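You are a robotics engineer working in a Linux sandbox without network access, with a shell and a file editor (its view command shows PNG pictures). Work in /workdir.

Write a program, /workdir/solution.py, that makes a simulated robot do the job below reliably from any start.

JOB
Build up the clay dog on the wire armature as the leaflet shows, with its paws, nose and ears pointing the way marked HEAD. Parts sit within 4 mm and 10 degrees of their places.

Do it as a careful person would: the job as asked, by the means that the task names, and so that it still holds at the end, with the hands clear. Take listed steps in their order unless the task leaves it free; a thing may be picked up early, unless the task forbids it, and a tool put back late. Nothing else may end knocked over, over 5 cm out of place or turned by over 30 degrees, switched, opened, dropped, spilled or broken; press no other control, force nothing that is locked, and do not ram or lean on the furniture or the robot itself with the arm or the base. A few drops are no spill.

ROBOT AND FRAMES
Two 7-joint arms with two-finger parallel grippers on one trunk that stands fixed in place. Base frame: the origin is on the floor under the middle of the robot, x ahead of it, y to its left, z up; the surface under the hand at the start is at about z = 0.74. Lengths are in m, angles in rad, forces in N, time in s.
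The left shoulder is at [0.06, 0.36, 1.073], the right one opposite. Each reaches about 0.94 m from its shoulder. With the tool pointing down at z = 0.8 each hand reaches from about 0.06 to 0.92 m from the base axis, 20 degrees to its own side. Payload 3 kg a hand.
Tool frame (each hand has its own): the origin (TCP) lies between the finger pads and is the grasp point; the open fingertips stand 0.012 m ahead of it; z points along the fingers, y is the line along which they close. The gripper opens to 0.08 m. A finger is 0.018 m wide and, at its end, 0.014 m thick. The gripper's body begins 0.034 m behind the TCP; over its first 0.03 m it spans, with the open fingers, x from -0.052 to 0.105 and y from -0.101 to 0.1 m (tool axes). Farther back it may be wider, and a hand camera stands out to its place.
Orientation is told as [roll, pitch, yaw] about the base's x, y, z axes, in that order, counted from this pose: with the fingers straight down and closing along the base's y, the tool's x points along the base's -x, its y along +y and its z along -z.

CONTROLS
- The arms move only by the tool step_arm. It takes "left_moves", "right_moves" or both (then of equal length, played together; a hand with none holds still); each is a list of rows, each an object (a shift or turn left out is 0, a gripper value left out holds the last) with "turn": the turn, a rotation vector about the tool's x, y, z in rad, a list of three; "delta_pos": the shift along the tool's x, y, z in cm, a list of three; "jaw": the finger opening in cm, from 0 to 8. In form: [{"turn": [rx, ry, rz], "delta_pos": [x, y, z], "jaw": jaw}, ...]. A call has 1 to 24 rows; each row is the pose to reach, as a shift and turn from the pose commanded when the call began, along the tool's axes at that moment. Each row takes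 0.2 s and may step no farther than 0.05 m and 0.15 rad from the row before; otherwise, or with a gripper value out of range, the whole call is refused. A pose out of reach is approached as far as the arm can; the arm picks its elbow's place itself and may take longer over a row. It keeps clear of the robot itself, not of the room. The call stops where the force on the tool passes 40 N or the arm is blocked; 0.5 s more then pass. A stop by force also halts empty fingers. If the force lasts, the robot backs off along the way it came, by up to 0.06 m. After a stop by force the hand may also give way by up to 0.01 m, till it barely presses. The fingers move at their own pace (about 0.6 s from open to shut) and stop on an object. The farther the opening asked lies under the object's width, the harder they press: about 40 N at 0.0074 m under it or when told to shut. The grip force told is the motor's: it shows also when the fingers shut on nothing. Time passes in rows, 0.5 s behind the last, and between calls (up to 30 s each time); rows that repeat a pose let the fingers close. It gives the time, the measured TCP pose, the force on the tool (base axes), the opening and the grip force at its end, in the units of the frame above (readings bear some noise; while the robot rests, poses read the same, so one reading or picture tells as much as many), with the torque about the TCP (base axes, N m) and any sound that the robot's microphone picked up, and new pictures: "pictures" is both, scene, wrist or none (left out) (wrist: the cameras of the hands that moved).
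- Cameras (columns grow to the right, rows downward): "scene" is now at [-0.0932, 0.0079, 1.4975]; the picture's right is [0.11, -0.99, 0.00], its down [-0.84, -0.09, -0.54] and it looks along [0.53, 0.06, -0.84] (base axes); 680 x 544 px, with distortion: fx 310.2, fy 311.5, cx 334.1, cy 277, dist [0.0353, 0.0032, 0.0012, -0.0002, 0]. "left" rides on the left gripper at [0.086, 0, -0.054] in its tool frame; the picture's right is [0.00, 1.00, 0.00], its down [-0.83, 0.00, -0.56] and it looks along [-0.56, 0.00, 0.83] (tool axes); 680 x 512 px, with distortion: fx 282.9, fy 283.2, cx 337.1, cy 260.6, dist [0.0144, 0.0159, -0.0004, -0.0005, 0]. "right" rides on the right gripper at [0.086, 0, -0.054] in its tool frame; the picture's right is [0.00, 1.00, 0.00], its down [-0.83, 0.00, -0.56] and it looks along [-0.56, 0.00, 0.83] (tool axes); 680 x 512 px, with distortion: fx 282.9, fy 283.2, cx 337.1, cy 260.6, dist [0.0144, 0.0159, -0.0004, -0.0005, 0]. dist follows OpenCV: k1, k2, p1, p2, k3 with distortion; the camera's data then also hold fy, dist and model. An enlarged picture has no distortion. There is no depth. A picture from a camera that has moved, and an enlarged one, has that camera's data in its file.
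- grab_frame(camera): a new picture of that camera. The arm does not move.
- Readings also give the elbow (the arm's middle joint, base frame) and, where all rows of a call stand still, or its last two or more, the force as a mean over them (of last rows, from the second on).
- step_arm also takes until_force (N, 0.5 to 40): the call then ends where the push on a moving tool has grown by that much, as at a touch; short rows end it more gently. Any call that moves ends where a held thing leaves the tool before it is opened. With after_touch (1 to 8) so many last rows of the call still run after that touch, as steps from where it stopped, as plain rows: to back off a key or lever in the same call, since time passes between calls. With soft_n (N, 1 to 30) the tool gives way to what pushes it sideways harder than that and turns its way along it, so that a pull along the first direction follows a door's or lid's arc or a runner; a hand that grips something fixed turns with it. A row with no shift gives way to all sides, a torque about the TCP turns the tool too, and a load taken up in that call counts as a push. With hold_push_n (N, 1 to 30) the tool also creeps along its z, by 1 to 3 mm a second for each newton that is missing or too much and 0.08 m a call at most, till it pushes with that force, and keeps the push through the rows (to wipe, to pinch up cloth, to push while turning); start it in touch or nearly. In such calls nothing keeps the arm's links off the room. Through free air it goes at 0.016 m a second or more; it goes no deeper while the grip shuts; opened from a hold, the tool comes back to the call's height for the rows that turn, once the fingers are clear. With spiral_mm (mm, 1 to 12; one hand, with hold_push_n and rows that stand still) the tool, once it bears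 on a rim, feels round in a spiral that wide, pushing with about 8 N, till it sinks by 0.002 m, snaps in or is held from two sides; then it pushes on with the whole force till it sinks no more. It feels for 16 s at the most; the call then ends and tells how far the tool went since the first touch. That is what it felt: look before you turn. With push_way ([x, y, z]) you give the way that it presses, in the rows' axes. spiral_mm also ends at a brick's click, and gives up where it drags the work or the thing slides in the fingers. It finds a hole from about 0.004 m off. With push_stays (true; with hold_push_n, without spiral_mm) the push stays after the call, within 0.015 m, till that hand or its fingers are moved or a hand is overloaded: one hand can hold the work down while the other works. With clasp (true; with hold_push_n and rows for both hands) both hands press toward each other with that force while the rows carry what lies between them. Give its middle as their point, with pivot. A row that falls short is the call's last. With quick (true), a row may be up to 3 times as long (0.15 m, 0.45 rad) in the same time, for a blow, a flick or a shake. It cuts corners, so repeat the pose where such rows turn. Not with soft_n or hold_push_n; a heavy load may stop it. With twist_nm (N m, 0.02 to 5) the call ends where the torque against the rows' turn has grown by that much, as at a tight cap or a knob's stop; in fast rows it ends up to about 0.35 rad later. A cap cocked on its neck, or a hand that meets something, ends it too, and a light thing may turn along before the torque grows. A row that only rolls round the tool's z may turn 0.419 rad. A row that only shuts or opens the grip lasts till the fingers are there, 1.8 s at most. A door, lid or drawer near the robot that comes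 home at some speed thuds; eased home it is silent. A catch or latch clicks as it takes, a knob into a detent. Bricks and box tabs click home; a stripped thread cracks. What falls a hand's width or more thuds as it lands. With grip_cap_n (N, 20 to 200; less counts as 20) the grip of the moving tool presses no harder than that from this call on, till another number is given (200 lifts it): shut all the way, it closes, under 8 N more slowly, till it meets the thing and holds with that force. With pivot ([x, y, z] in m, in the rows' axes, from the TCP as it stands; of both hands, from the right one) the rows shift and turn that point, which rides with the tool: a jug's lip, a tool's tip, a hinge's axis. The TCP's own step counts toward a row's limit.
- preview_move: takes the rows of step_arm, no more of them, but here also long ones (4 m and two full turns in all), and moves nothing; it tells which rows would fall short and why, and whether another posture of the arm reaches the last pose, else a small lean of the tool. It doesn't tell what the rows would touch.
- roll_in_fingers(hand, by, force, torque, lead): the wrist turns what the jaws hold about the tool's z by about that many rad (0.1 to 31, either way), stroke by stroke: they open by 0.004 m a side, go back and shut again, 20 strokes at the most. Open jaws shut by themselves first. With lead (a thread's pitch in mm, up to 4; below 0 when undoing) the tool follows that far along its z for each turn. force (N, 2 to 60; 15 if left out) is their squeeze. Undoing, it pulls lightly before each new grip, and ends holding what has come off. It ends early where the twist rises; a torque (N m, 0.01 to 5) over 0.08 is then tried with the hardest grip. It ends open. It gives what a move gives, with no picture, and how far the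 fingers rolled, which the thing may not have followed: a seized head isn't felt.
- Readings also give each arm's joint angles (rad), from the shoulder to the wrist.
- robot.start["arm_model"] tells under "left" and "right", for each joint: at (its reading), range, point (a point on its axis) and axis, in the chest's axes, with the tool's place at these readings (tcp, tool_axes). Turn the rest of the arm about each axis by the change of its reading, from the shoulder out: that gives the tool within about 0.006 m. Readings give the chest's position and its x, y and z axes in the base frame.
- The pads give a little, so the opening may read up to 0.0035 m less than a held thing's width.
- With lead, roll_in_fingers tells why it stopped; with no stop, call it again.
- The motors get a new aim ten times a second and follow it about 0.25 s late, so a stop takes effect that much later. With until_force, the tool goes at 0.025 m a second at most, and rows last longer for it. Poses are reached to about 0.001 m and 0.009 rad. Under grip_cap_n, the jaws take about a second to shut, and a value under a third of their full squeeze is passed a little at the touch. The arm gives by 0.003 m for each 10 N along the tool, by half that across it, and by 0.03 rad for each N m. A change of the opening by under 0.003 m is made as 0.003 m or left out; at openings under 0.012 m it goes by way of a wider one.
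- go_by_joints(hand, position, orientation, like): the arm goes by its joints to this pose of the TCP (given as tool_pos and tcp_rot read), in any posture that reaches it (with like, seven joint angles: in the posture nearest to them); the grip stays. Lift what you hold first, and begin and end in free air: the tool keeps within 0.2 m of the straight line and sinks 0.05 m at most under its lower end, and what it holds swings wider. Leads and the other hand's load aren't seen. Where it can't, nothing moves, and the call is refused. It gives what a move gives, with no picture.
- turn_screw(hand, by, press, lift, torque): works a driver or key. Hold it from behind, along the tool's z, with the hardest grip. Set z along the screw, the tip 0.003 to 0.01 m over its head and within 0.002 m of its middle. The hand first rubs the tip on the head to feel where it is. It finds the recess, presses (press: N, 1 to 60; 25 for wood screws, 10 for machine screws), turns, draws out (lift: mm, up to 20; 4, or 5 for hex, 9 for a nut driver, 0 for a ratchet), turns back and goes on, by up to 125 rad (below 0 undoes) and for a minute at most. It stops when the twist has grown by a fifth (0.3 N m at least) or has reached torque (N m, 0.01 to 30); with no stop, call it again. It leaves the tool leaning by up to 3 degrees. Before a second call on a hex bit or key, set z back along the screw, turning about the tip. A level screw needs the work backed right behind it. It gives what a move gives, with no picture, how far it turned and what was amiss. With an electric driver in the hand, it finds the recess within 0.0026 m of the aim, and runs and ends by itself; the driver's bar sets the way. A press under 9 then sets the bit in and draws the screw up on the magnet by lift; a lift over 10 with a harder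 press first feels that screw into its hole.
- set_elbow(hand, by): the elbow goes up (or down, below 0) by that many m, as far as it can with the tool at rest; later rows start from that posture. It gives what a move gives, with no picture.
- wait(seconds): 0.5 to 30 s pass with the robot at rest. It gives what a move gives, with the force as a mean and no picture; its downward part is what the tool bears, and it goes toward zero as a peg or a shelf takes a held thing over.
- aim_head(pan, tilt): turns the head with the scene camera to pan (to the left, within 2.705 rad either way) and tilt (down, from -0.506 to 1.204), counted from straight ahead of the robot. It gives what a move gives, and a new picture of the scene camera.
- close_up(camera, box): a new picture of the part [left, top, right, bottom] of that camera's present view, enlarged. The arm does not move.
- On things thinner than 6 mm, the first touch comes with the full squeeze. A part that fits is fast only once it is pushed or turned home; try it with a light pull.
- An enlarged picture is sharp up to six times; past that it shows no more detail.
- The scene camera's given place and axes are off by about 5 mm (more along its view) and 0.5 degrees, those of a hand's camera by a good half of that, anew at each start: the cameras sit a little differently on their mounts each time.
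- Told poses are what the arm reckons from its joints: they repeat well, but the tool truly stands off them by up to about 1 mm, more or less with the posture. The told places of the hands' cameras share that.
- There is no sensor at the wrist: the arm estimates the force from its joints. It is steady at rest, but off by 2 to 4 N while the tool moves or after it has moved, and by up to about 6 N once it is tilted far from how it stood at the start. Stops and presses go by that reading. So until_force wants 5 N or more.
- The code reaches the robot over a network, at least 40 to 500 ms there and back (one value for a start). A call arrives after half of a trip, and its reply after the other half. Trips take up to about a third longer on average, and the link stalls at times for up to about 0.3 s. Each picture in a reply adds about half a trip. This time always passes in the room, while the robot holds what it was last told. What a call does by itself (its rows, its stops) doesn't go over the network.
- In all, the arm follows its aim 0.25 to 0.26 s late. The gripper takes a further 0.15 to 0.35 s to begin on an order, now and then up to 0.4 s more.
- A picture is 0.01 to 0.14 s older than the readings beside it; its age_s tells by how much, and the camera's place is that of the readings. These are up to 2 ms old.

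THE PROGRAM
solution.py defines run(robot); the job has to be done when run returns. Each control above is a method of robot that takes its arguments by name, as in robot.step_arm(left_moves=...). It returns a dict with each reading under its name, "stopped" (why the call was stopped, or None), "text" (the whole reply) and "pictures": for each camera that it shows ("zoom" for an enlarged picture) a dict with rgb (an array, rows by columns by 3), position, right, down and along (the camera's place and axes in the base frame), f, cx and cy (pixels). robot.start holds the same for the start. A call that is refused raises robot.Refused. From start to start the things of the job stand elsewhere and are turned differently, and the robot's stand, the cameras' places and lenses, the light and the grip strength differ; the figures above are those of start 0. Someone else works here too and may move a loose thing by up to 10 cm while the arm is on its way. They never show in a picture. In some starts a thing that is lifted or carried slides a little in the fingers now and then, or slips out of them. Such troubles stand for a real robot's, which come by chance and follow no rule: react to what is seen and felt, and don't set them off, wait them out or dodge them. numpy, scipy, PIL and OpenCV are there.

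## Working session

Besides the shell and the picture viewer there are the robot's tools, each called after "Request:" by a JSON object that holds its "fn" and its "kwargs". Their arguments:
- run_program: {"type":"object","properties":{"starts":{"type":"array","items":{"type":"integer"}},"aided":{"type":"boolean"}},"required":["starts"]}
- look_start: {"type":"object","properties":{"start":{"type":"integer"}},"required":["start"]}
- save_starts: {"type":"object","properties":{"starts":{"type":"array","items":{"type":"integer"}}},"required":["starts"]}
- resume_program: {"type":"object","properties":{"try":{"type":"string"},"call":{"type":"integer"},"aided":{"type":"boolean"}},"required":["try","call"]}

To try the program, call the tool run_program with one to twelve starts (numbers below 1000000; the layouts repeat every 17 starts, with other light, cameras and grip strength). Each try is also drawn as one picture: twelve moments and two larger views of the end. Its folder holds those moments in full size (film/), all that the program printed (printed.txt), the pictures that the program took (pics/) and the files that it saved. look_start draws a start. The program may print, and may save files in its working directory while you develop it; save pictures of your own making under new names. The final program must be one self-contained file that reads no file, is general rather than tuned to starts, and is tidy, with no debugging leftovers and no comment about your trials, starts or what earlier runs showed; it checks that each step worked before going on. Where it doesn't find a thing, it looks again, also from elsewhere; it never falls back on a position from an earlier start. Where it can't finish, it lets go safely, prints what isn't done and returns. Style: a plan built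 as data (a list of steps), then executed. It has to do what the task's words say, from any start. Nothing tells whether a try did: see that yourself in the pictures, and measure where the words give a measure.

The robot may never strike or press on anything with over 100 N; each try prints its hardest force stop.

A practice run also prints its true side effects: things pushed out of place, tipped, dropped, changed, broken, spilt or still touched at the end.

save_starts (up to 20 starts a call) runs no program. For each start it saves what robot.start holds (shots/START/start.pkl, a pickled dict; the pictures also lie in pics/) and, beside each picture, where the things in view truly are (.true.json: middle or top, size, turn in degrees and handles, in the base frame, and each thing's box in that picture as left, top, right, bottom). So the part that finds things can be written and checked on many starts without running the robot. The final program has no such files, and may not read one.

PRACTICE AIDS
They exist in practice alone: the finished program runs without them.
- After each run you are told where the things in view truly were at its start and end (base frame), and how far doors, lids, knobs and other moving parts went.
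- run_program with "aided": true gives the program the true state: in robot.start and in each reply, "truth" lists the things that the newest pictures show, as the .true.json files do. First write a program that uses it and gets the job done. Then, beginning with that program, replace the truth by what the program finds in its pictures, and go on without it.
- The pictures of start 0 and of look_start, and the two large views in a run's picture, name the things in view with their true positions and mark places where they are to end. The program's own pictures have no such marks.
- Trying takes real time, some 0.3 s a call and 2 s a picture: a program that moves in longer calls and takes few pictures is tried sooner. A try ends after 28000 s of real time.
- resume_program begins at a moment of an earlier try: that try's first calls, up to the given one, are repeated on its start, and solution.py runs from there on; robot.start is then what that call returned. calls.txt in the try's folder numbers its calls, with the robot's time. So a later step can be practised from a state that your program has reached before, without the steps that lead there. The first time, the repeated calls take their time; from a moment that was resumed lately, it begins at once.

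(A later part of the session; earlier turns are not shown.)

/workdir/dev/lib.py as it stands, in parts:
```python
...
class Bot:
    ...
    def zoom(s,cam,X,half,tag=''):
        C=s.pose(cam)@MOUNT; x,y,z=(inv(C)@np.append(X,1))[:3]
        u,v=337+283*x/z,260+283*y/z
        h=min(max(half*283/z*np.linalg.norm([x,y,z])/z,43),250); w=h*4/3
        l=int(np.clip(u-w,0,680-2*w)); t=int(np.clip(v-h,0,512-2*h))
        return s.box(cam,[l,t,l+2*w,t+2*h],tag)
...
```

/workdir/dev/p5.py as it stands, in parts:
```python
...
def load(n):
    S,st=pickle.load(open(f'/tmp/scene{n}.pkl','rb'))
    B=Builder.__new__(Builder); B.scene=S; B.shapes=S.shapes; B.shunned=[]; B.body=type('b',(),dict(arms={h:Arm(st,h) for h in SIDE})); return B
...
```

Request:
{"fn": "run_program", "kwargs": {"starts": [187,190,192,193,194,196,197,200,201,203]}}

```text
start 187: the program ran to its end; ended at 2809 s after 1509 calls; force stops 0; side effects: none; picture: runs/021_start187/film.png
truly, at the start (base frame, m): clay front paw middle [0.402, 0.099, 0.766], turned -36.0 degrees; clay front paw middle [0.385, 0.021, 0.766], turned 137.0 degrees; clay hind paw middle [0.294, -0.269, 0.767], turned -129.0 degrees; clay hind paw middle [0.299, -0.046, 0.767], turned -149.0 degrees; clay upper foreleg middle [0.6, 0.303, 0.776], turned 58.0 degrees; clay upper foreleg middle [0.515, 0.216, 0.776], turned -105.0 degrees; clay thigh middle [0.461, -0.399, 0.765], turned 131.0 degrees; clay thigh middle [0.485, -0.209, 0.777], turned -52.0 degrees; clay breast middle [0.587, 0.206, 0.788], turned -90.0 degrees; clay rump middle [0.619, -0.065, 0.771], turned -86.0 degrees; clay ribcage middle [0.406, -0.115, 0.764], turned -5.0 degrees; clay back strip middle [0.584, -0.363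, 0.76], turned 112.0 degrees; clay neck middle [0.589, 0.425, 0.755], turned -170.0 degrees; clay tail middle [0.585, -0.25, 0.782], turned -23.0 degrees; clay head middle [0.391, 0.247, 0.766], turned -159.0 degrees; clay ear middle [0.525, 0.382, 0.755], turned -165.0 degrees
truly, at the end (base frame, m): clay front paw middle [0.485, 0.059, 0.794], turned -88.0 degrees; clay hind paw middle [0.486, -0.069, 0.795], turned -89.0 degrees; clay hind paw middle [0.515, -0.067, 0.795], turned -90.0 degrees; clay upper foreleg middle [0.515, 0.054, 0.844], turned -90.0 degrees; clay upper foreleg middle [0.486, 0.054, 0.844], turned -91.0 degrees; clay thigh middle [0.486, -0.065, 0.847], turned -91.0 degrees; clay thigh middle [0.515, -0.064, 0.847], turned -90.0 degrees; clay breast middle [0.5, 0.06, 0.904], turned -90.0 degrees; clay rump middle [0.5, -0.068, 0.903], turned -91.0 degrees; clay ribcage middle [0.5, -0.006, 0.895], turned -90.0 degrees; clay back strip middle [0.5, -0.014, 0.928], turned -90.0 degrees; clay neck middle [0.501, 0.068, 0.95], turned -91.0 degrees; clay tail middle [0.5, -0.083, 0.95], turned -90.0 degrees; clay head middle [0.501, 0.091, 0.983], turned -89.0 degrees; clay ear middle [0.513, 0.071, 1.008], turned -88.0 degrees; clay ear middle [0.491, 0.07, 1.008], turned -90.0 degrees
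Trying again, as the fingers missed the ear.
The dog is built.

start 190: the program ran to its end; ended at 3024 s after 1512 calls; force stops 0; side effects: none; picture: runs/021_start190/film.png
truly, at the start (base frame, m): clay front paw middle [0.385, -0.085, 0.766], turned 57.0 degrees; clay front paw middle [0.37, -0.003, 0.766], turned 167.0 degrees; clay hind paw middle [0.364, -0.313, 0.767], turned -112.0 degrees; clay hind paw middle [0.438, -0.175, 0.767], turned 157.0 degrees; clay upper foreleg middle [0.436, -0.122, 0.764], turned -162.0 degrees; clay upper foreleg middle [0.393, 0.344, 0.764], turned -149.0 degrees; clay thigh middle [0.722, -0.096, 0.765], turned -9.0 degrees; clay thigh middle [0.444, -0.41, 0.777], turned 68.0 degrees; clay breast middle [0.455, 0.39, 0.777], turned -43.0 degrees; clay rump middle [0.441, -0.494, 0.777], turned -163.0 degrees; clay ribcage middle [0.428, -0.297, 0.785], turned -93.0 degrees; clay back strip middle [0.716, -0.253, 0.748], turned -19.0 degrees; clay neck middle [0.506, 0.168, 0.782], turned -169.0 degrees; clay tail middle [0.637, -0.427, 0.782], turned 156.0 degrees; clay head middle [0.659, 0.238, 0.771], turned 57.0 degrees; clay ear middle [0.561, 0.21, 0.767], turned 84.0 degrees
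truly, at the end (base frame, m): clay front paw middle [0.535, 0.009, 0.794], turned -88.0 degrees; clay front paw middle [0.566, 0.01, 0.794], turned -95.0 degrees; clay hind paw middle [0.563, -0.118, 0.795], turned -91.0 degrees; clay hind paw middle [0.535, -0.117, 0.795], turned -91.0 degrees; clay upper foreleg middle [0.535, 0.004, 0.844], turned -90.0 degrees; clay thigh middle [0.564, -0.114, 0.847], turned -91.0 degrees; clay thigh middle [0.536, -0.114, 0.847], turned -90.0 degrees; clay breast middle [0.55, 0.01, 0.904], turned -90.0 degrees; clay rump middle [0.55, -0.118, 0.903], turned -91.0 degrees; clay ribcage middle [0.55, -0.056, 0.895], turned -91.0 degrees; clay back strip middle [0.55, -0.064, 0.928], turned -90.0 degrees; clay neck middle [0.55, 0.018, 0.95], turned -89.0 degrees; clay tail middle [0.549, -0.134, 0.95], turned -90.0 degrees; clay head middle [0.55, 0.042, 0.983], turned -87.0 degrees; clay ear middle [0.561, 0.022, 1.008], turned -92.0 degrees; clay ear middle [0.54, 0.021, 1.008], turned -88.0 degrees
Trying again, as the left hand did not get there: out of reach.
The dog is built.

start 192: the program ran to its end; ended at 3503 s after 1820 calls; force stops 0; side effects: none; picture: runs/021_start192/film.png
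truly, at the start (base frame, m): clay front paw middle [0.696, 0.172, 0.766], turned 130.0 degrees; clay front paw middle [0.351, 0.305, 0.766], turned 171.0 degrees; clay hind paw middle [0.368, -0.078, 0.767], turned -47.0 degrees; clay hind paw middle [0.36, -0.266, 0.749], turned 97.0 degrees; clay upper foreleg middle [0.635, 0.422, 0.776], turned -158.0 degrees; clay upper foreleg middle [0.565, 0.511, 0.764], turned -51.0 degrees; clay thigh middle [0.76, -0.149, 0.765], turned 80.0 degrees; clay thigh middle [0.393, -0.208, 0.75], turned 94.0 degrees; clay breast middle [0.346, 0.135, 0.776], turned -38.0 degrees; clay rump middle [0.408, 0.039, 0.771], turned 72.0 degrees; clay ribcage middle [0.484, -0.306, 0.773], turned 3.0 degrees; clay back strip middle [0.678, -0.303, 0.76], turned 171.0 degrees; clay neck middle [0.387, 0.398, 0.77], turned -171.0 degrees; clay tail middle [0.364, -0.127, 0.77], turned 20.0 degrees; clay head middle [0.415, 0.515, 0.759], turned 43.0 degrees; clay ear middle [0.614, 0.464, 0.767], turned -129.0 degrees
truly, at the end (base frame, m): clay front paw middle [0.536, 0.159, 0.794], turned -88.0 degrees; clay hind paw middle [0.535, 0.031, 0.795], turned -91.0 degrees; clay hind paw middle [0.563, 0.032, 0.795], turned -90.0 degrees; clay upper foreleg middle [0.565, 0.154, 0.844], turned -91.0 degrees; clay upper foreleg middle [0.535, 0.154, 0.844], turned -88.0 degrees; clay thigh middle [0.564, 0.035, 0.847], turned -90.0 degrees; clay thigh middle [0.535, 0.035, 0.847], turned -90.0 degrees; clay breast middle [0.549, 0.159, 0.904], turned -90.0 degrees; clay rump middle [0.55, 0.031, 0.903], turned -90.0 degrees; clay ribcage middle [0.549, 0.093, 0.895], turned -90.0 degrees; clay back strip middle [0.549, 0.085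, 0.928], turned -89.0 degrees; clay neck middle [0.549, 0.168, 0.95], turned -88.0 degrees; clay tail middle [0.549, 0.016, 0.95], turned -91.0 degrees; clay head middle [0.549, 0.192, 0.983], turned -89.0 degrees; clay ear middle [0.538, 0.17, 1.008], turned -89.0 degrees; clay ear middle [0.56, 0.171, 1.008], turned -92.0 degrees
Trying again, as the left hand did not get there: out of reach.
Trying again, as the thigh slipped.
Trying again, as the fingers missed the ribcage.
The dog is built.

start 193: the program ran to its end; ended at 2687 s after 1462 calls; force stops 0; side effects: none; picture: runs/021_start193/film.png
truly, at the start (base frame, m): clay front paw middle [0.228, -0.145, 0.766], turned -37.0 degrees; clay front paw middle [0.315, 0.356, 0.766], turned -8.0 degrees; clay hind paw middle [0.477, -0.347, 0.779], turned 63.0 degrees; clay hind paw middle [0.412, -0.385, 0.779], turned -33.0 degrees; clay upper foreleg middle [0.557, 0.138, 0.776], turned -94.0 degrees; clay upper foreleg middle [0.233, 0.063, 0.764], turned 54.0 degrees; clay thigh middle [0.36, -0.434, 0.765], turned 75.0 degrees; clay thigh middle [0.423, -0.466, 0.765], turned -94.0 degrees; clay breast middle [0.458, 0.149, 0.788], turned -92.0 degrees; clay rump middle [0.601, -0.086, 0.771], turned 38.0 degrees; clay ribcage middle [0.622, -0.288, 0.773], turned 147.0 degrees; clay back strip middle [0.553, -0.401, 0.76], turned 8.0 degrees; clay neck middle [0.42, 0.285, 0.782], turned -73.0 degrees; clay tail middle [0.307, -0.365, 0.782], turned 77.0 degrees; clay head middle [0.328, -0.041, 0.759], turned 79.0 degrees; clay ear middle [0.493, 0.266, 0.767], turned -9.0 degrees
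truly, at the end (base frame, m): clay front paw middle [0.437, 0.01, 0.794], turned -92.0 degrees; clay hind paw middle [0.464, -0.118, 0.795], turned -90.0 degrees; clay hind paw middle [0.436, -0.119, 0.795], turned -89.0 degrees; clay upper foreleg middle [0.464, 0.004, 0.844], turned -90.0 degrees; clay upper foreleg middle [0.435, 0.003, 0.844], turned -90.0 degrees; clay thigh middle [0.436, -0.114, 0.847], turned -90.0 degrees; clay thigh middle [0.464, -0.114, 0.847], turned -91.0 degrees; clay breast middle [0.45, 0.01, 0.904], turned -90.0 degrees; clay rump middle [0.45, -0.118, 0.903], turned -90.0 degrees; clay ribcage middle [0.45, -0.055, 0.895], turned -90.0 degrees; clay back strip middle [0.45, -0.063, 0.928], turned -90.0 degrees; clay neck middle [0.45, 0.018, 0.95], turned -90.0 degrees; clay tail middle [0.45, -0.132, 0.95], turned -90.0 degrees; clay head middle [0.45, 0.041, 0.983], turned -90.0 degrees; clay ear middle [0.44, 0.02, 1.008], turned -90.0 degrees; clay ear middle [0.461, 0.02, 1.008], turned -91.0 degrees
The dog is built.

start 194: the program ran to its end; ended at 3306 s after 1744 calls; force stops 0; side effects: none; picture: runs/021_start194/film.png
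truly, at the start (base frame, m): clay front paw middle [0.547, 0.128, 0.766], turned -177.0 degrees; clay front paw middle [0.283, 0.243, 0.766], turned 68.0 degrees; clay hind paw middle [0.364, 0.058, 0.767], turned 46.0 degrees; clay hind paw middle [0.605, -0.225, 0.748], turned 95.0 degrees; clay upper foreleg middle [0.311, 0.514, 0.75], turned 180.0 degrees; clay upper foreleg middle [0.505, 0.492, 0.764], turned -141.0 degrees; clay thigh middle [0.512, -0.29, 0.765], turned -46.0 degrees; clay thigh middle [0.475, -0.195, 0.777], turned 70.0 degrees; clay breast middle [0.385, 0.534, 0.776], turned -7.0 degrees; clay rump middle [0.304, -0.325, 0.771], turned -37.0 degrees; clay ribcage middle [0.279, -0.016, 0.773], turned 20.0 degrees; clay back strip middle [0.514, -0.094, 0.76], turned 162.0 degrees; clay neck middle [0.362, 0.433, 0.782], turned 143.0 degrees; clay tail middle [0.439, -0.29, 0.77], turned -24.0 degrees; clay head middle [0.59, 0.212, 0.759], turned 47.0 degrees; clay ear middle [0.29, 0.144, 0.755], turned 39.0 degrees
truly, at the end (base frame, m): clay front paw middle [0.464, 0.159, 0.794], turned -93.0 degrees; clay front paw middle [0.435, 0.159, 0.794], turned -89.0 degrees; clay hind paw middle [0.435, 0.032, 0.795], turned -93.0 degrees; clay hind paw middle [0.464, 0.031, 0.795], turned -92.0 degrees; clay upper foreleg middle [0.436, 0.154, 0.844], turned -88.0 degrees; clay upper foreleg middle [0.464, 0.154, 0.844], turned -91.0 degrees; clay thigh middle [0.435, 0.035, 0.847], turned -91.0 degrees; clay breast middle [0.449, 0.16, 0.904], turned -89.0 degrees; clay rump middle [0.449, 0.031, 0.903], turned -91.0 degrees; clay ribcage middle [0.449, 0.094, 0.895], turned -91.0 degrees; clay back strip middle [0.449, 0.085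, 0.928], turned -90.0 degrees; clay neck middle [0.449, 0.167, 0.95], turned -89.0 degrees; clay tail middle [0.448, 0.017, 0.95], turned -93.0 degrees; clay head middle [0.448, 0.191, 0.983], turned -89.0 degrees; clay ear middle [0.438, 0.17, 1.008], turned -86.0 degrees; clay ear middle [0.458, 0.17, 1.008], turned -89.0 degrees
Trying again, as the neck slipped.
The dog is built.

start 196: the program ran to its end; ended at 3210 s after 1838 calls; force stops 0; side effects: cd thigh1 on the floor; picture: runs/021_start196/film.png
truly, at the start (base frame, m): clay front paw middle [0.713, 0.268, 0.766], turned -77.0 degrees; clay front paw middle [0.33, 0.005, 0.766], turned -137.0 degrees; clay hind paw middle [0.341, -0.244, 0.767], turned -59.0 degrees; clay hind paw middle [0.456, -0.262, 0.779], turned 167.0 degrees; clay upper foreleg middle [0.364, 0.236, 0.75], turned -92.0 degrees; clay upper foreleg middle [0.487, 0.413, 0.776], turned 163.0 degrees; clay thigh middle [0.441, -0.046, 0.765], turned 67.0 degrees; clay thigh middle [0.412, -0.369, 0.751], turned 15.0 degrees; clay breast middle [0.397, 0.092, 0.776], turned -115.0 degrees; clay rump middle [0.59, -0.322, 0.783], turned -47.0 degrees; clay ribcage middle [0.721, -0.216, 0.773], turned 35.0 degrees; clay back strip middle [0.689, 0.03, 0.748], turned -37.0 degrees; clay neck middle [0.423, 0.181, 0.77], turned 124.0 degrees; clay tail middle [0.604, -0.104, 0.77], turned -17.0 degrees; clay head middle [0.591, 0.446, 0.767], turned 137.0 degrees; clay ear middle [0.687, 0.347, 0.755], turned -174.0 degrees
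truly, at the end (base frame, m): clay front paw middle [0.536, 0.109, 0.794], turned -89.0 degrees; clay front paw middle [0.564, 0.11, 0.794], turned -91.0 degrees; clay hind paw middle [0.564, -0.018, 0.795], turned -91.0 degrees; clay hind paw middle [0.535, -0.017, 0.795], turned -90.0 degrees; clay upper foreleg middle [0.564, 0.103, 0.844], turned -90.0 degrees; clay upper foreleg middle [0.536, 0.103, 0.844], turned -87.0 degrees; clay thigh middle [0.565, -0.014, 0.847], turned -90.0 degrees; clay thigh middle [0.519, 0.683, 0.011], turned 142.0 degrees; clay breast middle [0.395, 0.09, 0.776], turned -114.0 degrees; clay rump middle [0.59, -0.322, 0.783], turned -47.0 degrees; clay ribcage middle [0.721, -0.216, 0.773], turned 35.0 degrees; clay back strip middle [0.716, -0.005, 0.748], turned -37.0 degrees; clay neck middle [0.426, 0.183, 0.77], turned 130.0 degrees; clay tail middle [0.604, -0.104, 0.77], turned -17.0 degrees; clay head middle [0.591, 0.446, 0.767], turned 137.0 degrees; clay ear middle [0.687, 0.347, 0.755], turned -174.0 degrees
Trying again, as the thigh slipped.
Trying again, as the left arm was stopped on its way: stopped (left hand): the held thing left the tool; the commanded pose is now the measured one.
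Stopped, as the thigh was not found. Not done: thigh, rump, breast, ribcage, back strip, tail, neck, head, ear.

start 197: the program ran to its end; ended at 2592 s after 1546 calls; force stops 0; side effects: none; picture: runs/021_start197/film.png
truly, at the start (base frame, m): clay front paw middle [0.341, 0.157, 0.766], turned -173.0 degrees; clay front paw middle [0.355, 0.307, 0.766], turned 35.0 degrees; clay hind paw middle [0.363, -0.192, 0.767], turned -84.0 degrees; clay hind paw middle [0.481, -0.324, 0.779], turned -107.0 degrees; clay upper foreleg middle [0.342, -0.063, 0.764], turned 165.0 degrees; clay upper foreleg middle [0.648, 0.366, 0.776], turned -174.0 degrees; clay thigh middle [0.411, -0.126, 0.765], turned 17.0 degrees; clay thigh middle [0.596, -0.406, 0.765], turned 59.0 degrees; clay breast middle [0.438, 0.061, 0.776], turned 120.0 degrees; clay rump middle [0.554, -0.281, 0.783], turned -2.0 degrees; clay ribcage middle [0.645, -0.201, 0.785], turned 136.0 degrees; clay back strip middle [0.719, -0.317, 0.748], turned 125.0 degrees; clay neck middle [0.51, 0.323, 0.782], turned 93.0 degrees; clay tail middle [0.648, -0.129, 0.77], turned 124.0 degrees; clay head middle [0.344, 0.09, 0.759], turned 50.0 degrees; clay ear middle [0.688, 0.201, 0.755], turned -171.0 degrees
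truly, at the end (base frame, m): clay front paw middle [0.565, 0.059, 0.794], turned -89.0 degrees; clay front paw middle [0.536, 0.058, 0.794], turned -87.0 degrees; clay hind paw middle [0.536, -0.068, 0.795], turned -90.0 degrees; clay hind paw middle [0.564, -0.069, 0.795], turned -90.0 degrees; clay upper foreleg middle [0.565, 0.053, 0.844], turned -91.0 degrees; clay upper foreleg middle [0.536, 0.054, 0.844], turned -90.0 degrees; clay thigh middle [0.566, -0.065, 0.847], turned -91.0 degrees; clay thigh middle [0.535, -0.064, 0.847], turned -90.0 degrees; clay breast middle [0.55, 0.06, 0.904], turned -91.0 degrees; clay rump middle [0.551, -0.068, 0.903], turned -90.0 degrees; clay ribcage middle [0.55, -0.006, 0.895], turned -90.0 degrees; clay back strip middle [0.549, -0.013, 0.928], turned -90.0 degrees; clay neck middle [0.55, 0.068, 0.95], turned -90.0 degrees; clay tail middle [0.55, -0.083, 0.95], turned -92.0 degrees; clay head middle [0.551, 0.092, 0.983], turned -91.0 degrees; clay ear middle [0.562, 0.071, 1.008], turned -88.0 degrees
Trying again, as the right hand did not get there: stopped in row 3 (right hand): the force on the tool changed by as much as was asked; the commanded pose now lies on the row's line, as far along as the tool got.
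The dog is built.

start 200: the program ran to its end; ended at 2870 s after 1629 calls; force stops 0; side effects: none; picture: runs/021_start200/film.png
truly, at the start (base frame, m): clay front paw middle [0.36, 0.199, 0.766], turned -132.0 degrees; clay front paw middle [0.302, 0.137, 0.766], turned -28.0 degrees; clay hind paw middle [0.376, 0.113, 0.767], turned -3.0 degrees; clay hind paw middle [0.341, -0.041, 0.767], turned -12.0 degrees; clay upper foreleg middle [0.61, 0.434, 0.776], turned -90.0 degrees; clay upper foreleg middle [0.625, 0.164, 0.764], turned -60.0 degrees; clay thigh middle [0.295, 0.013, 0.765], turned 76.0 degrees; clay thigh middle [0.668, -0.123, 0.765], turned 95.0 degrees; clay breast middle [0.654, 0.07, 0.776], turned 119.0 degrees; clay rump middle [0.559, -0.299, 0.783], turned -122.0 degrees; clay ribcage middle [0.423, -0.204, 0.785], turned -28.0 degrees; clay back strip middle [0.411, -0.343, 0.748], turned 33.0 degrees; clay neck middle [0.451, 0.511, 0.755], turned 139.0 degrees; clay tail middle [0.4, 0.054, 0.77], turned -169.0 degrees; clay head middle [0.534, 0.517, 0.759], turned 12.0 degrees; clay ear middle [0.553, 0.394, 0.767], turned -2.0 degrees
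truly, at the end (base frame, m): clay front paw middle [0.486, 0.16, 0.794], turned -90.0 degrees; clay hind paw middle [0.485, 0.031, 0.795], turned -91.0 degrees; clay hind paw middle [0.514, 0.032, 0.795], turned -90.0 degrees; clay upper foreleg middle [0.514, 0.154, 0.844], turned -92.0 degrees; clay upper foreleg middle [0.486, 0.154, 0.844], turned -91.0 degrees; clay thigh middle [0.485, 0.035, 0.847], turned -91.0 degrees; clay breast middle [0.5, 0.16, 0.904], turned -91.0 degrees; clay rump middle [0.5, 0.032, 0.903], turned -90.0 degrees; clay ribcage middle [0.5, 0.094, 0.895], turned -89.0 degrees; clay back strip middle [0.499, 0.085, 0.928], turned -89.0 degrees; clay neck middle [0.501, 0.168, 0.95], turned -91.0 degrees; clay tail middle [0.5, 0.017, 0.95], turned -91.0 degrees; clay head middle [0.502, 0.192, 0.983], turned -92.0 degrees; clay ear middle [0.512, 0.17, 1.008], turned -90.0 degrees; clay ear middle [0.491, 0.172, 1.008], turned -89.0 degrees
Trying again, as the thigh slipped.
Trying again, as the thigh slipped.
Trying again, as the breast slipped.
The dog is built.

start 201: the program ran to its end; ended at 2628 s after 1374 calls; force stops 0; side effects: none; picture: runs/021_start201/film.png
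truly, at the start (base frame, m): clay front paw middle [0.426, 0.147, 0.766], turned -173.0 degrees; clay front paw middle [0.352, 0.015, 0.766], turned 143.0 degrees; clay hind paw middle [0.639, 0.067, 0.767], turned 69.0 degrees; clay hind paw middle [0.426, 0.092, 0.767], turned -126.0 degrees; clay upper foreleg middle [0.362, -0.042, 0.764], turned 98.0 degrees; clay upper foreleg middle [0.714, 0.071, 0.764], turned 30.0 degrees; clay thigh middle [0.357, -0.253, 0.765], turned -165.0 degrees; clay thigh middle [0.43, -0.05, 0.765], turned -2.0 degrees; clay breast middle [0.341, 0.321, 0.776], turned -46.0 degrees; clay rump middle [0.682, -0.112, 0.777], turned 85.0 degrees; clay ribcage middle [0.736, -0.027, 0.773], turned 0.0 degrees; clay back strip middle [0.702, -0.198, 0.755], turned -170.0 degrees; clay neck middle [0.707, 0.19, 0.77], turned -145.0 degrees; clay tail middle [0.706, -0.248, 0.77], turned 169.0 degrees; clay head middle [0.696, 0.373, 0.759], turned 30.0 degrees; clay ear middle [0.35, 0.196, 0.755], turned 0.0 degrees
truly, at the end (base frame, m): clay front paw middle [0.536, 0.109, 0.794], turned -90.0 degrees; clay front paw middle [0.565, 0.109, 0.794], turned -90.0 degrees; clay hind paw middle [0.536, -0.018, 0.795], turned -93.0 degrees; clay hind paw middle [0.565, -0.017, 0.795], turned -90.0 degrees; clay upper foreleg middle [0.536, 0.104, 0.844], turned -90.0 degrees; clay upper foreleg middle [0.565, 0.103, 0.844], turned -92.0 degrees; clay thigh middle [0.565, -0.015, 0.847], turned -91.0 degrees; clay thigh middle [0.535, -0.015, 0.847], turned -91.0 degrees; clay breast middle [0.55, 0.11, 0.904], turned -90.0 degrees; clay rump middle [0.549, -0.018, 0.903], turned -90.0 degrees; clay ribcage middle [0.55, 0.044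, 0.895], turned -91.0 degrees; clay back strip middle [0.549, 0.037, 0.928], turned -90.0 degrees; clay neck middle [0.551, 0.118, 0.95], turned -90.0 degrees; clay tail middle [0.549, -0.033, 0.95], turned -90.0 degrees; clay head middle [0.551, 0.142, 0.983], turned -88.0 degrees; clay ear middle [0.561, 0.121, 1.008], turned -86.0 degrees
The dog is built.

start 203: the program ran to its end; ended at 3327 s after 1784 calls; force stops 0; side effects: none; picture: runs/021_start203/film.png
truly, at the start (base frame, m): clay front paw middle [0.343, 0.183, 0.766], turned -55.0 degrees; clay front paw middle [0.365, 0.041, 0.766], turned 33.0 degrees; clay hind paw middle [0.495, -0.381, 0.767], turned 175.0 degrees; clay hind paw middle [0.453, -0.261, 0.779], turned -53.0 degrees; clay upper foreleg middle [0.43, 0.024, 0.764], turned -6.0 degrees; clay upper foreleg middle [0.489, 0.443, 0.764], turned 6.0 degrees; clay thigh middle [0.541, -0.185, 0.777], turned 42.0 degrees; clay thigh middle [0.473, -0.088, 0.751], turned -151.0 degrees; clay breast middle [0.558, 0.259, 0.788], turned -92.0 degrees; clay rump middle [0.379, -0.332, 0.771], turned -168.0 degrees; clay ribcage middle [0.718, -0.01, 0.773], turned -117.0 degrees; clay back strip middle [0.559, -0.27, 0.76], turned -172.0 degrees; clay neck middle [0.341, 0.354, 0.77], turned -179.0 degrees; clay tail middle [0.419, -0.017, 0.77], turned 131.0 degrees; clay head middle [0.696, 0.363, 0.759], turned 82.0 degrees; clay ear middle [0.344, 0.137, 0.755], turned -171.0 degrees
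truly, at the end (base frame, m): clay front paw middle [0.566, 0.11, 0.794], turned -92.0 degrees; clay front paw middle [0.536, 0.111, 0.794], turned -90.0 degrees; clay hind paw middle [0.535, -0.017, 0.795], turned -89.0 degrees; clay hind paw middle [0.563, -0.018, 0.795], turned -89.0 degrees; clay upper foreleg middle [0.536, 0.105, 0.844], turned -86.0 degrees; clay upper foreleg middle [0.565, 0.104, 0.844], turned -89.0 degrees; clay thigh middle [0.535, -0.014, 0.847], turned -91.0 degrees; clay thigh middle [0.565, -0.014, 0.847], turned -90.0 degrees; clay breast middle [0.551, 0.11, 0.904], turned -90.0 degrees; clay rump middle [0.55, -0.019, 0.903], turned -90.0 degrees; clay ribcage middle [0.551, 0.045, 0.895], turned -90.0 degrees; clay back strip middle [0.55, 0.036, 0.928], turned -89.0 degrees; clay neck middle [0.551, 0.118, 0.95], turned -89.0 degrees; clay tail middle [0.551, -0.034, 0.95], turned -89.0 degrees; clay head middle [0.551, 0.142, 0.983], turned -88.0 degrees; clay ear middle [0.562, 0.121, 1.008], turned -91.0 degrees
The dog is built.
```

```bash
cd /workdir; ls runs/021_start196 runs/021_start196/pics | head -20; cat runs/021_start196/printed.txt | cut -c1-200; grep -n -i "left the tool\|thud\|stopped" runs/021_start196/calls.txt | cut -c1-250 | head -20; sed -n 1,5p runs/021_start196/calls.txt; for r in 192 194 200; do grep -n -i "left the tool\|thud" runs/021_start$r/calls.txt | cut -c1-200; done
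```

```text
runs/021_start196:
calls.txt
film
film.png
pics
printed.txt
solution.py

runs/021_start196/pics:
000_left.json
000_left.png
000_right.json
000_right.png
000_scene.json
000_scene.png
009_zoom.json
009_zoom.png
012_zoom.json
012_zoom.png
016_zoom.json
Trying again, as the thigh slipped.
Trying again, as the left arm was stopped on its way: stopped (left hand): the held thing left the tool; the commanded pose is now the measured one.
Stopped, as the thigh was not found. Not done: thigh, rump, breast, ribcage, back strip, tail, neck, head, ear.
1 1.7 s step_arm
2 3.6 s step_arm
3 6.5 s go_by_joints
4 9.0 s go_by_joints
5 11.0 s go_by_joints
```

View /workdir/runs/021_start196/film.png

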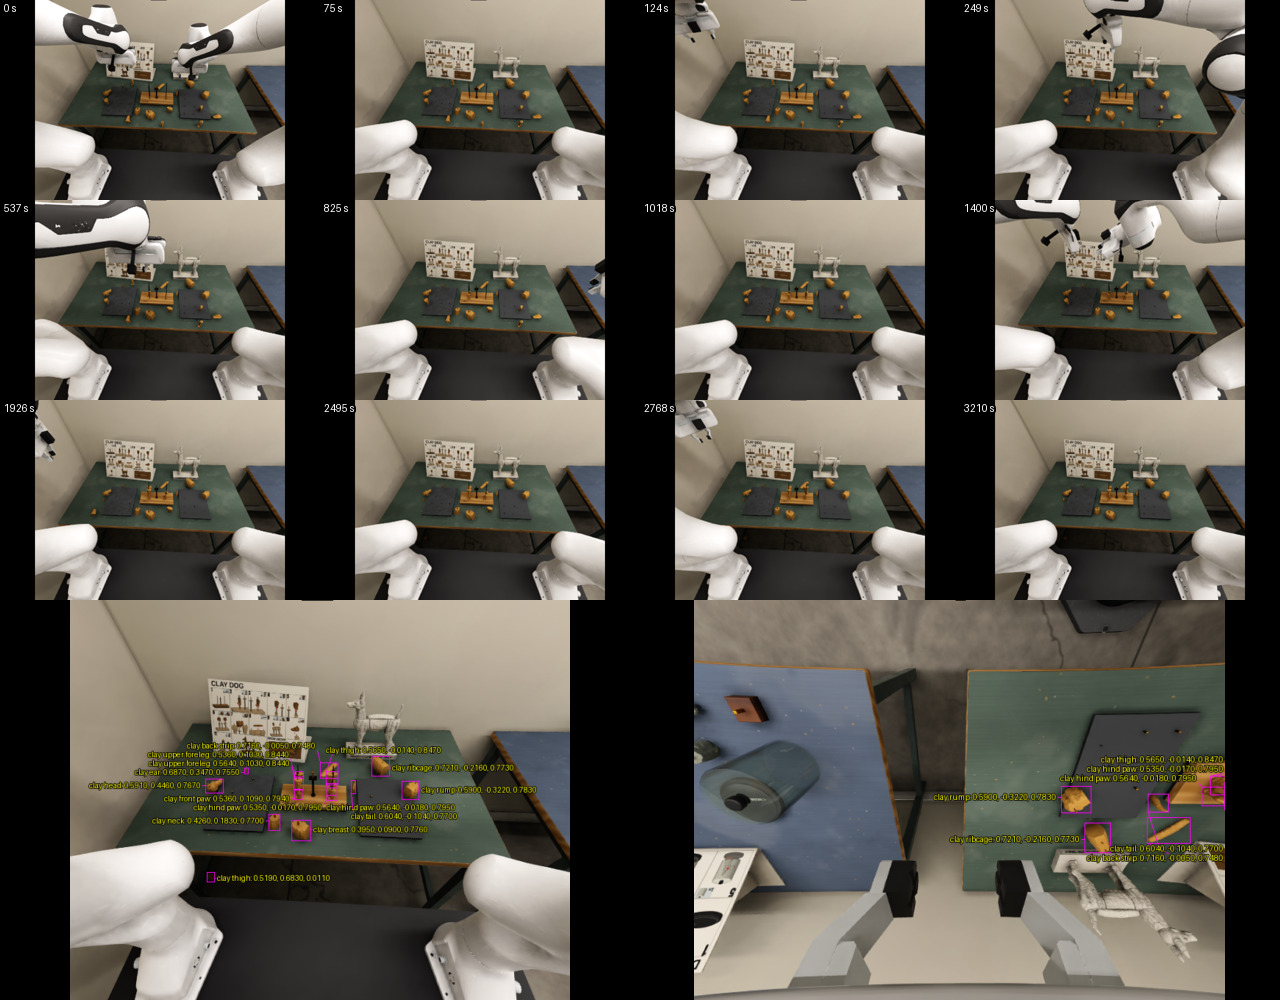

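```bash
cd /workdir; awk '{printf "%s:%s ", $1, substr($4,1,2)=="st"?"S":substr($4,1,2)=="go"?"G":substr($4,1,1)=="w"?"w":"P"; if ($1%40==0) print "  t=" $2}' runs/021_start196/calls.txt | sed -E 's/[0-9]+:([GwP]) /\1/g' | sed -n '19,34p'
```

```text
721:S 722:S 723:S w725:S 726:S GGwPGwPGwPGG739:S 740:S 741:S 742:S 743:S w745:S 746:S GwPGwPGwPGGwPG  t=1452.2
wPGwPGwPGwPGGwPGwPGwPG783:S P785:S 786:S 787:S w789:S 790:S GGwPGwPGwP  t=1524.1
GG803:S 804:S 805:S 806:S 807:S w809:S 810:S GwPGwPGwPGGwPGwPGwPG831:S P833:S 834:S 835:S w837:S 838:S w840:S   t=1597.8
841:S GwPGwPGwPGGwPGwPGwPGwPGwPGwPGGwPGwPGwPG  t=1661.2
wPGwPGGwPGwPGG895:S P897:S 898:S 899:S w901:S 902:S 903:S w905:S 906:S GwPGwPGwPGGwPG  t=1758.3
wPGwPGwPGGwPGwPGwPGG941:S P943:S 944:S 945:S w947:S 948:S GGwPGwPGwPGG  t=1843.3
961:S 962:S 963:S 964:S w966:S 967:S GwPGwPGGwPGwPGwPGwPGGwPGwPGwPGwPG  t=1925.5
1001:S P1003:S 1004:S 1005:S w1007:S 1008:S GGwPGwPGwPGG1021:S 1022:S 1023:S 1024:S w1026:S 1027:S GwPGwPGGwPGwP  t=2001.6
GwPGwPGwPGGwPGwPGwPG1061:S P1063:S 1064:S 1065:S w1067:S 1068:S GGwPGwPGwPGG  t=2084.3
1081:S w1083:S GwPGwPGGwPGwPGwPGwPGwPGwPGwPGGwPGwPGw  t=2149.5
PGwPGwPGGwPGwPGwPGwPGwPGwPGGwPGwPGwPGwPG  t=2224.9
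wPGGwPGwPGwPGwPGwPGwPGwPGwPGwPGwPGwPGwPG  t=2282.5
wPGwPGwPGwPGwPGwPGwPGGwPGwPGwPGwPGwPGwPG  t=2333.5
wPGwPGwPGwPGwPGwPGwPGwPGwPGwPGwPGwPGGwPG  t=2387.2
wPGwPGwPGwPGGwPGwPGwPGwPGwPGwPGwPGwPGwPG  t=2447.5
wPGwPGwPGwPGwPGwPGwPGwPGwPGGwPGwPGwPGwPG  t=2502.1
```

```bash
cd /workdir; python3 - <<'E'
import cv2,numpy as np,json,glob
d='runs/021_start196/pics/'
idx=[832,896,942,952,955,958, 1002,1012,1015,1018,1062,1072,1075,1078]
have=sorted(int(f.split('/')[-1].split('_')[0]) for f in glob.glob(d+'*zoom.png'))
idx=[i for i in have if i in (832,896,942,1002,1062) or 949<i<960 or 1009<i<1020 or 1069<i<1080]
ims=[]
for i in idx:
    im=cv2.resize(cv2.imread(d+'%03d_zoom.png'%i),(340,256),interpolation=cv2.INTER_AREA); j=json.load(open(d+'%03d_zoom.json'%i))
    cv2.putText(im,str(i),(4,18),0,.6,(255,255,255),2); ims.append(im)
    print(i,np.round(j['position'],3))
ims=ims[:2]+[ims[0]*0]*2+ims[2:]
ims+=[ims[0]*0]*(-len(ims)%4)
cv2.imwrite('v/a.png',np.vstack([np.hstack(ims[i:i+4]) for i in range(0,len(ims),4)]))
E
```

```text
896 [0.569 0.084 1.038]
950 [ 0.312 -0.047  1.244]
954 [0.439 0.461 1.228]
957 [0.692 0.393 1.228]
1019 [0.501 0.036 1.132]
1070 [0.372 0.587 0.899]
```

View /workdir/v/a.png

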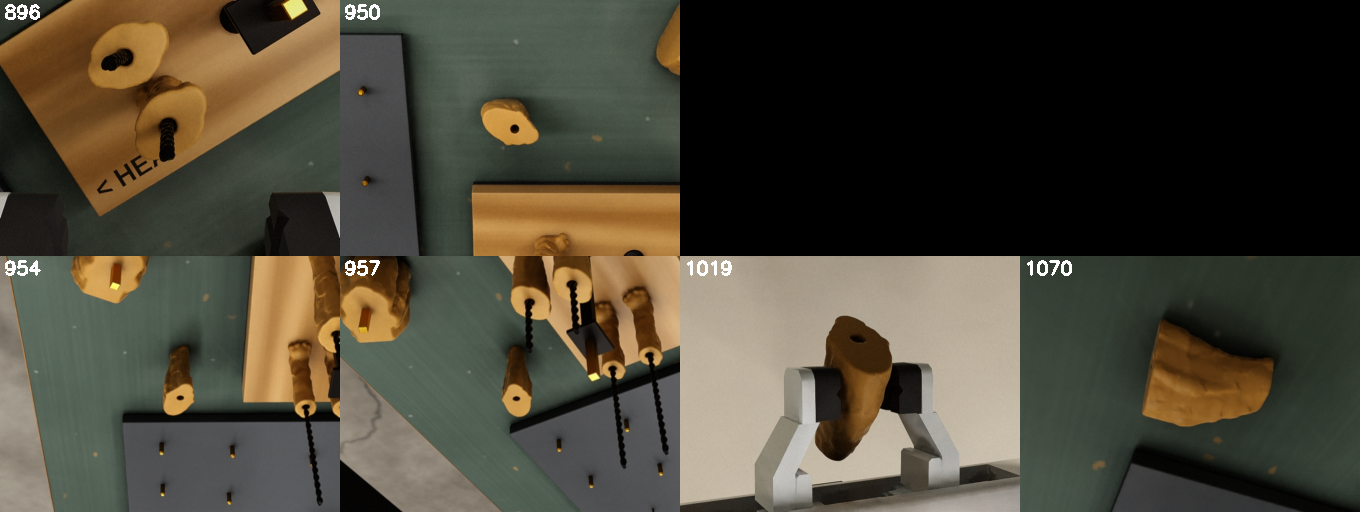

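```bash
cd /workdir; python3 - <<'E'
import cv2,numpy as np,json,glob
d='runs/021_start196/pics/'
have=sorted(int(f.split('/')[-1].split('_')[0]) for f in glob.glob(d+'*zoom.png'))
ims=[]
for i in have:
    j=json.load(open(d+'%03d_zoom.json'%i)); p=j['position']
    if i>960 and p[2]<1.14:
        im=cv2.resize(cv2.imread(d+'%03d_zoom.png'%i),(340,256),interpolation=cv2.INTER_AREA)
        cv2.putText(im,str(i),(4,18),0,.6,(0,0,255),2); ims.append(im); print(i,np.round(p,3),np.round(j['along'],2))
ims+=[ims[0]*0]*(-len(ims)%4)
cv2.imwrite('v/a.png',np.vstack([np.hstack(ims[i:i+4]) for i in range(0,len(ims),4)]))
print(have[-3:],len(have))
E
grep -c close_up runs/021_start196/calls.txt
```

```text
961 [ 0.388 -0.397  0.959] [-0.12  0.1  -0.99]
1008 [ 0.262 -0.33   0.862] [ 0.89 -0.11 -0.43]
1019 [0.501 0.036 1.132] [-0.    1.    0.07]
1022 [0.501 0.036 1.132] [-0.    1.    0.07]
1025 [0.501 0.036 1.132] [-0.    1.    0.07]
1070 [0.372 0.587 0.899] [ 0.2  -0.65 -0.73]
1080 [0.5   0.035 1.132] [0.   1.   0.07]
1083 [0.5   0.035 1.132] [0.   1.   0.07]
1086 [0.5   0.035 1.132] [0.   1.   0.07]
1131 [0.403 0.522 0.963] [-0.29 -0.1  -0.95]
1141 [0.5   0.036 1.132] [0.   1.   0.07]
1144 [0.5   0.035 1.132] [0.   1.   0.07]
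1147 [0.5   0.035 1.132] [0.   1.   0.07]
1501 [ 0.462 -0.016  0.973] [-0.04 -0.06 -1.  ]
1512 [0.5   0.035 1.132] [0.   1.   0.08]
1515 [0.5   0.035 1.132] [0.   1.   0.08]
1518 [0.5   0.035 1.132] [0.   1.   0.08]
1553 [ 0.526 -0.063  1.047] [ 0.21  0.25 -0.94]
[1907, 1911, 1914] 494
494
```

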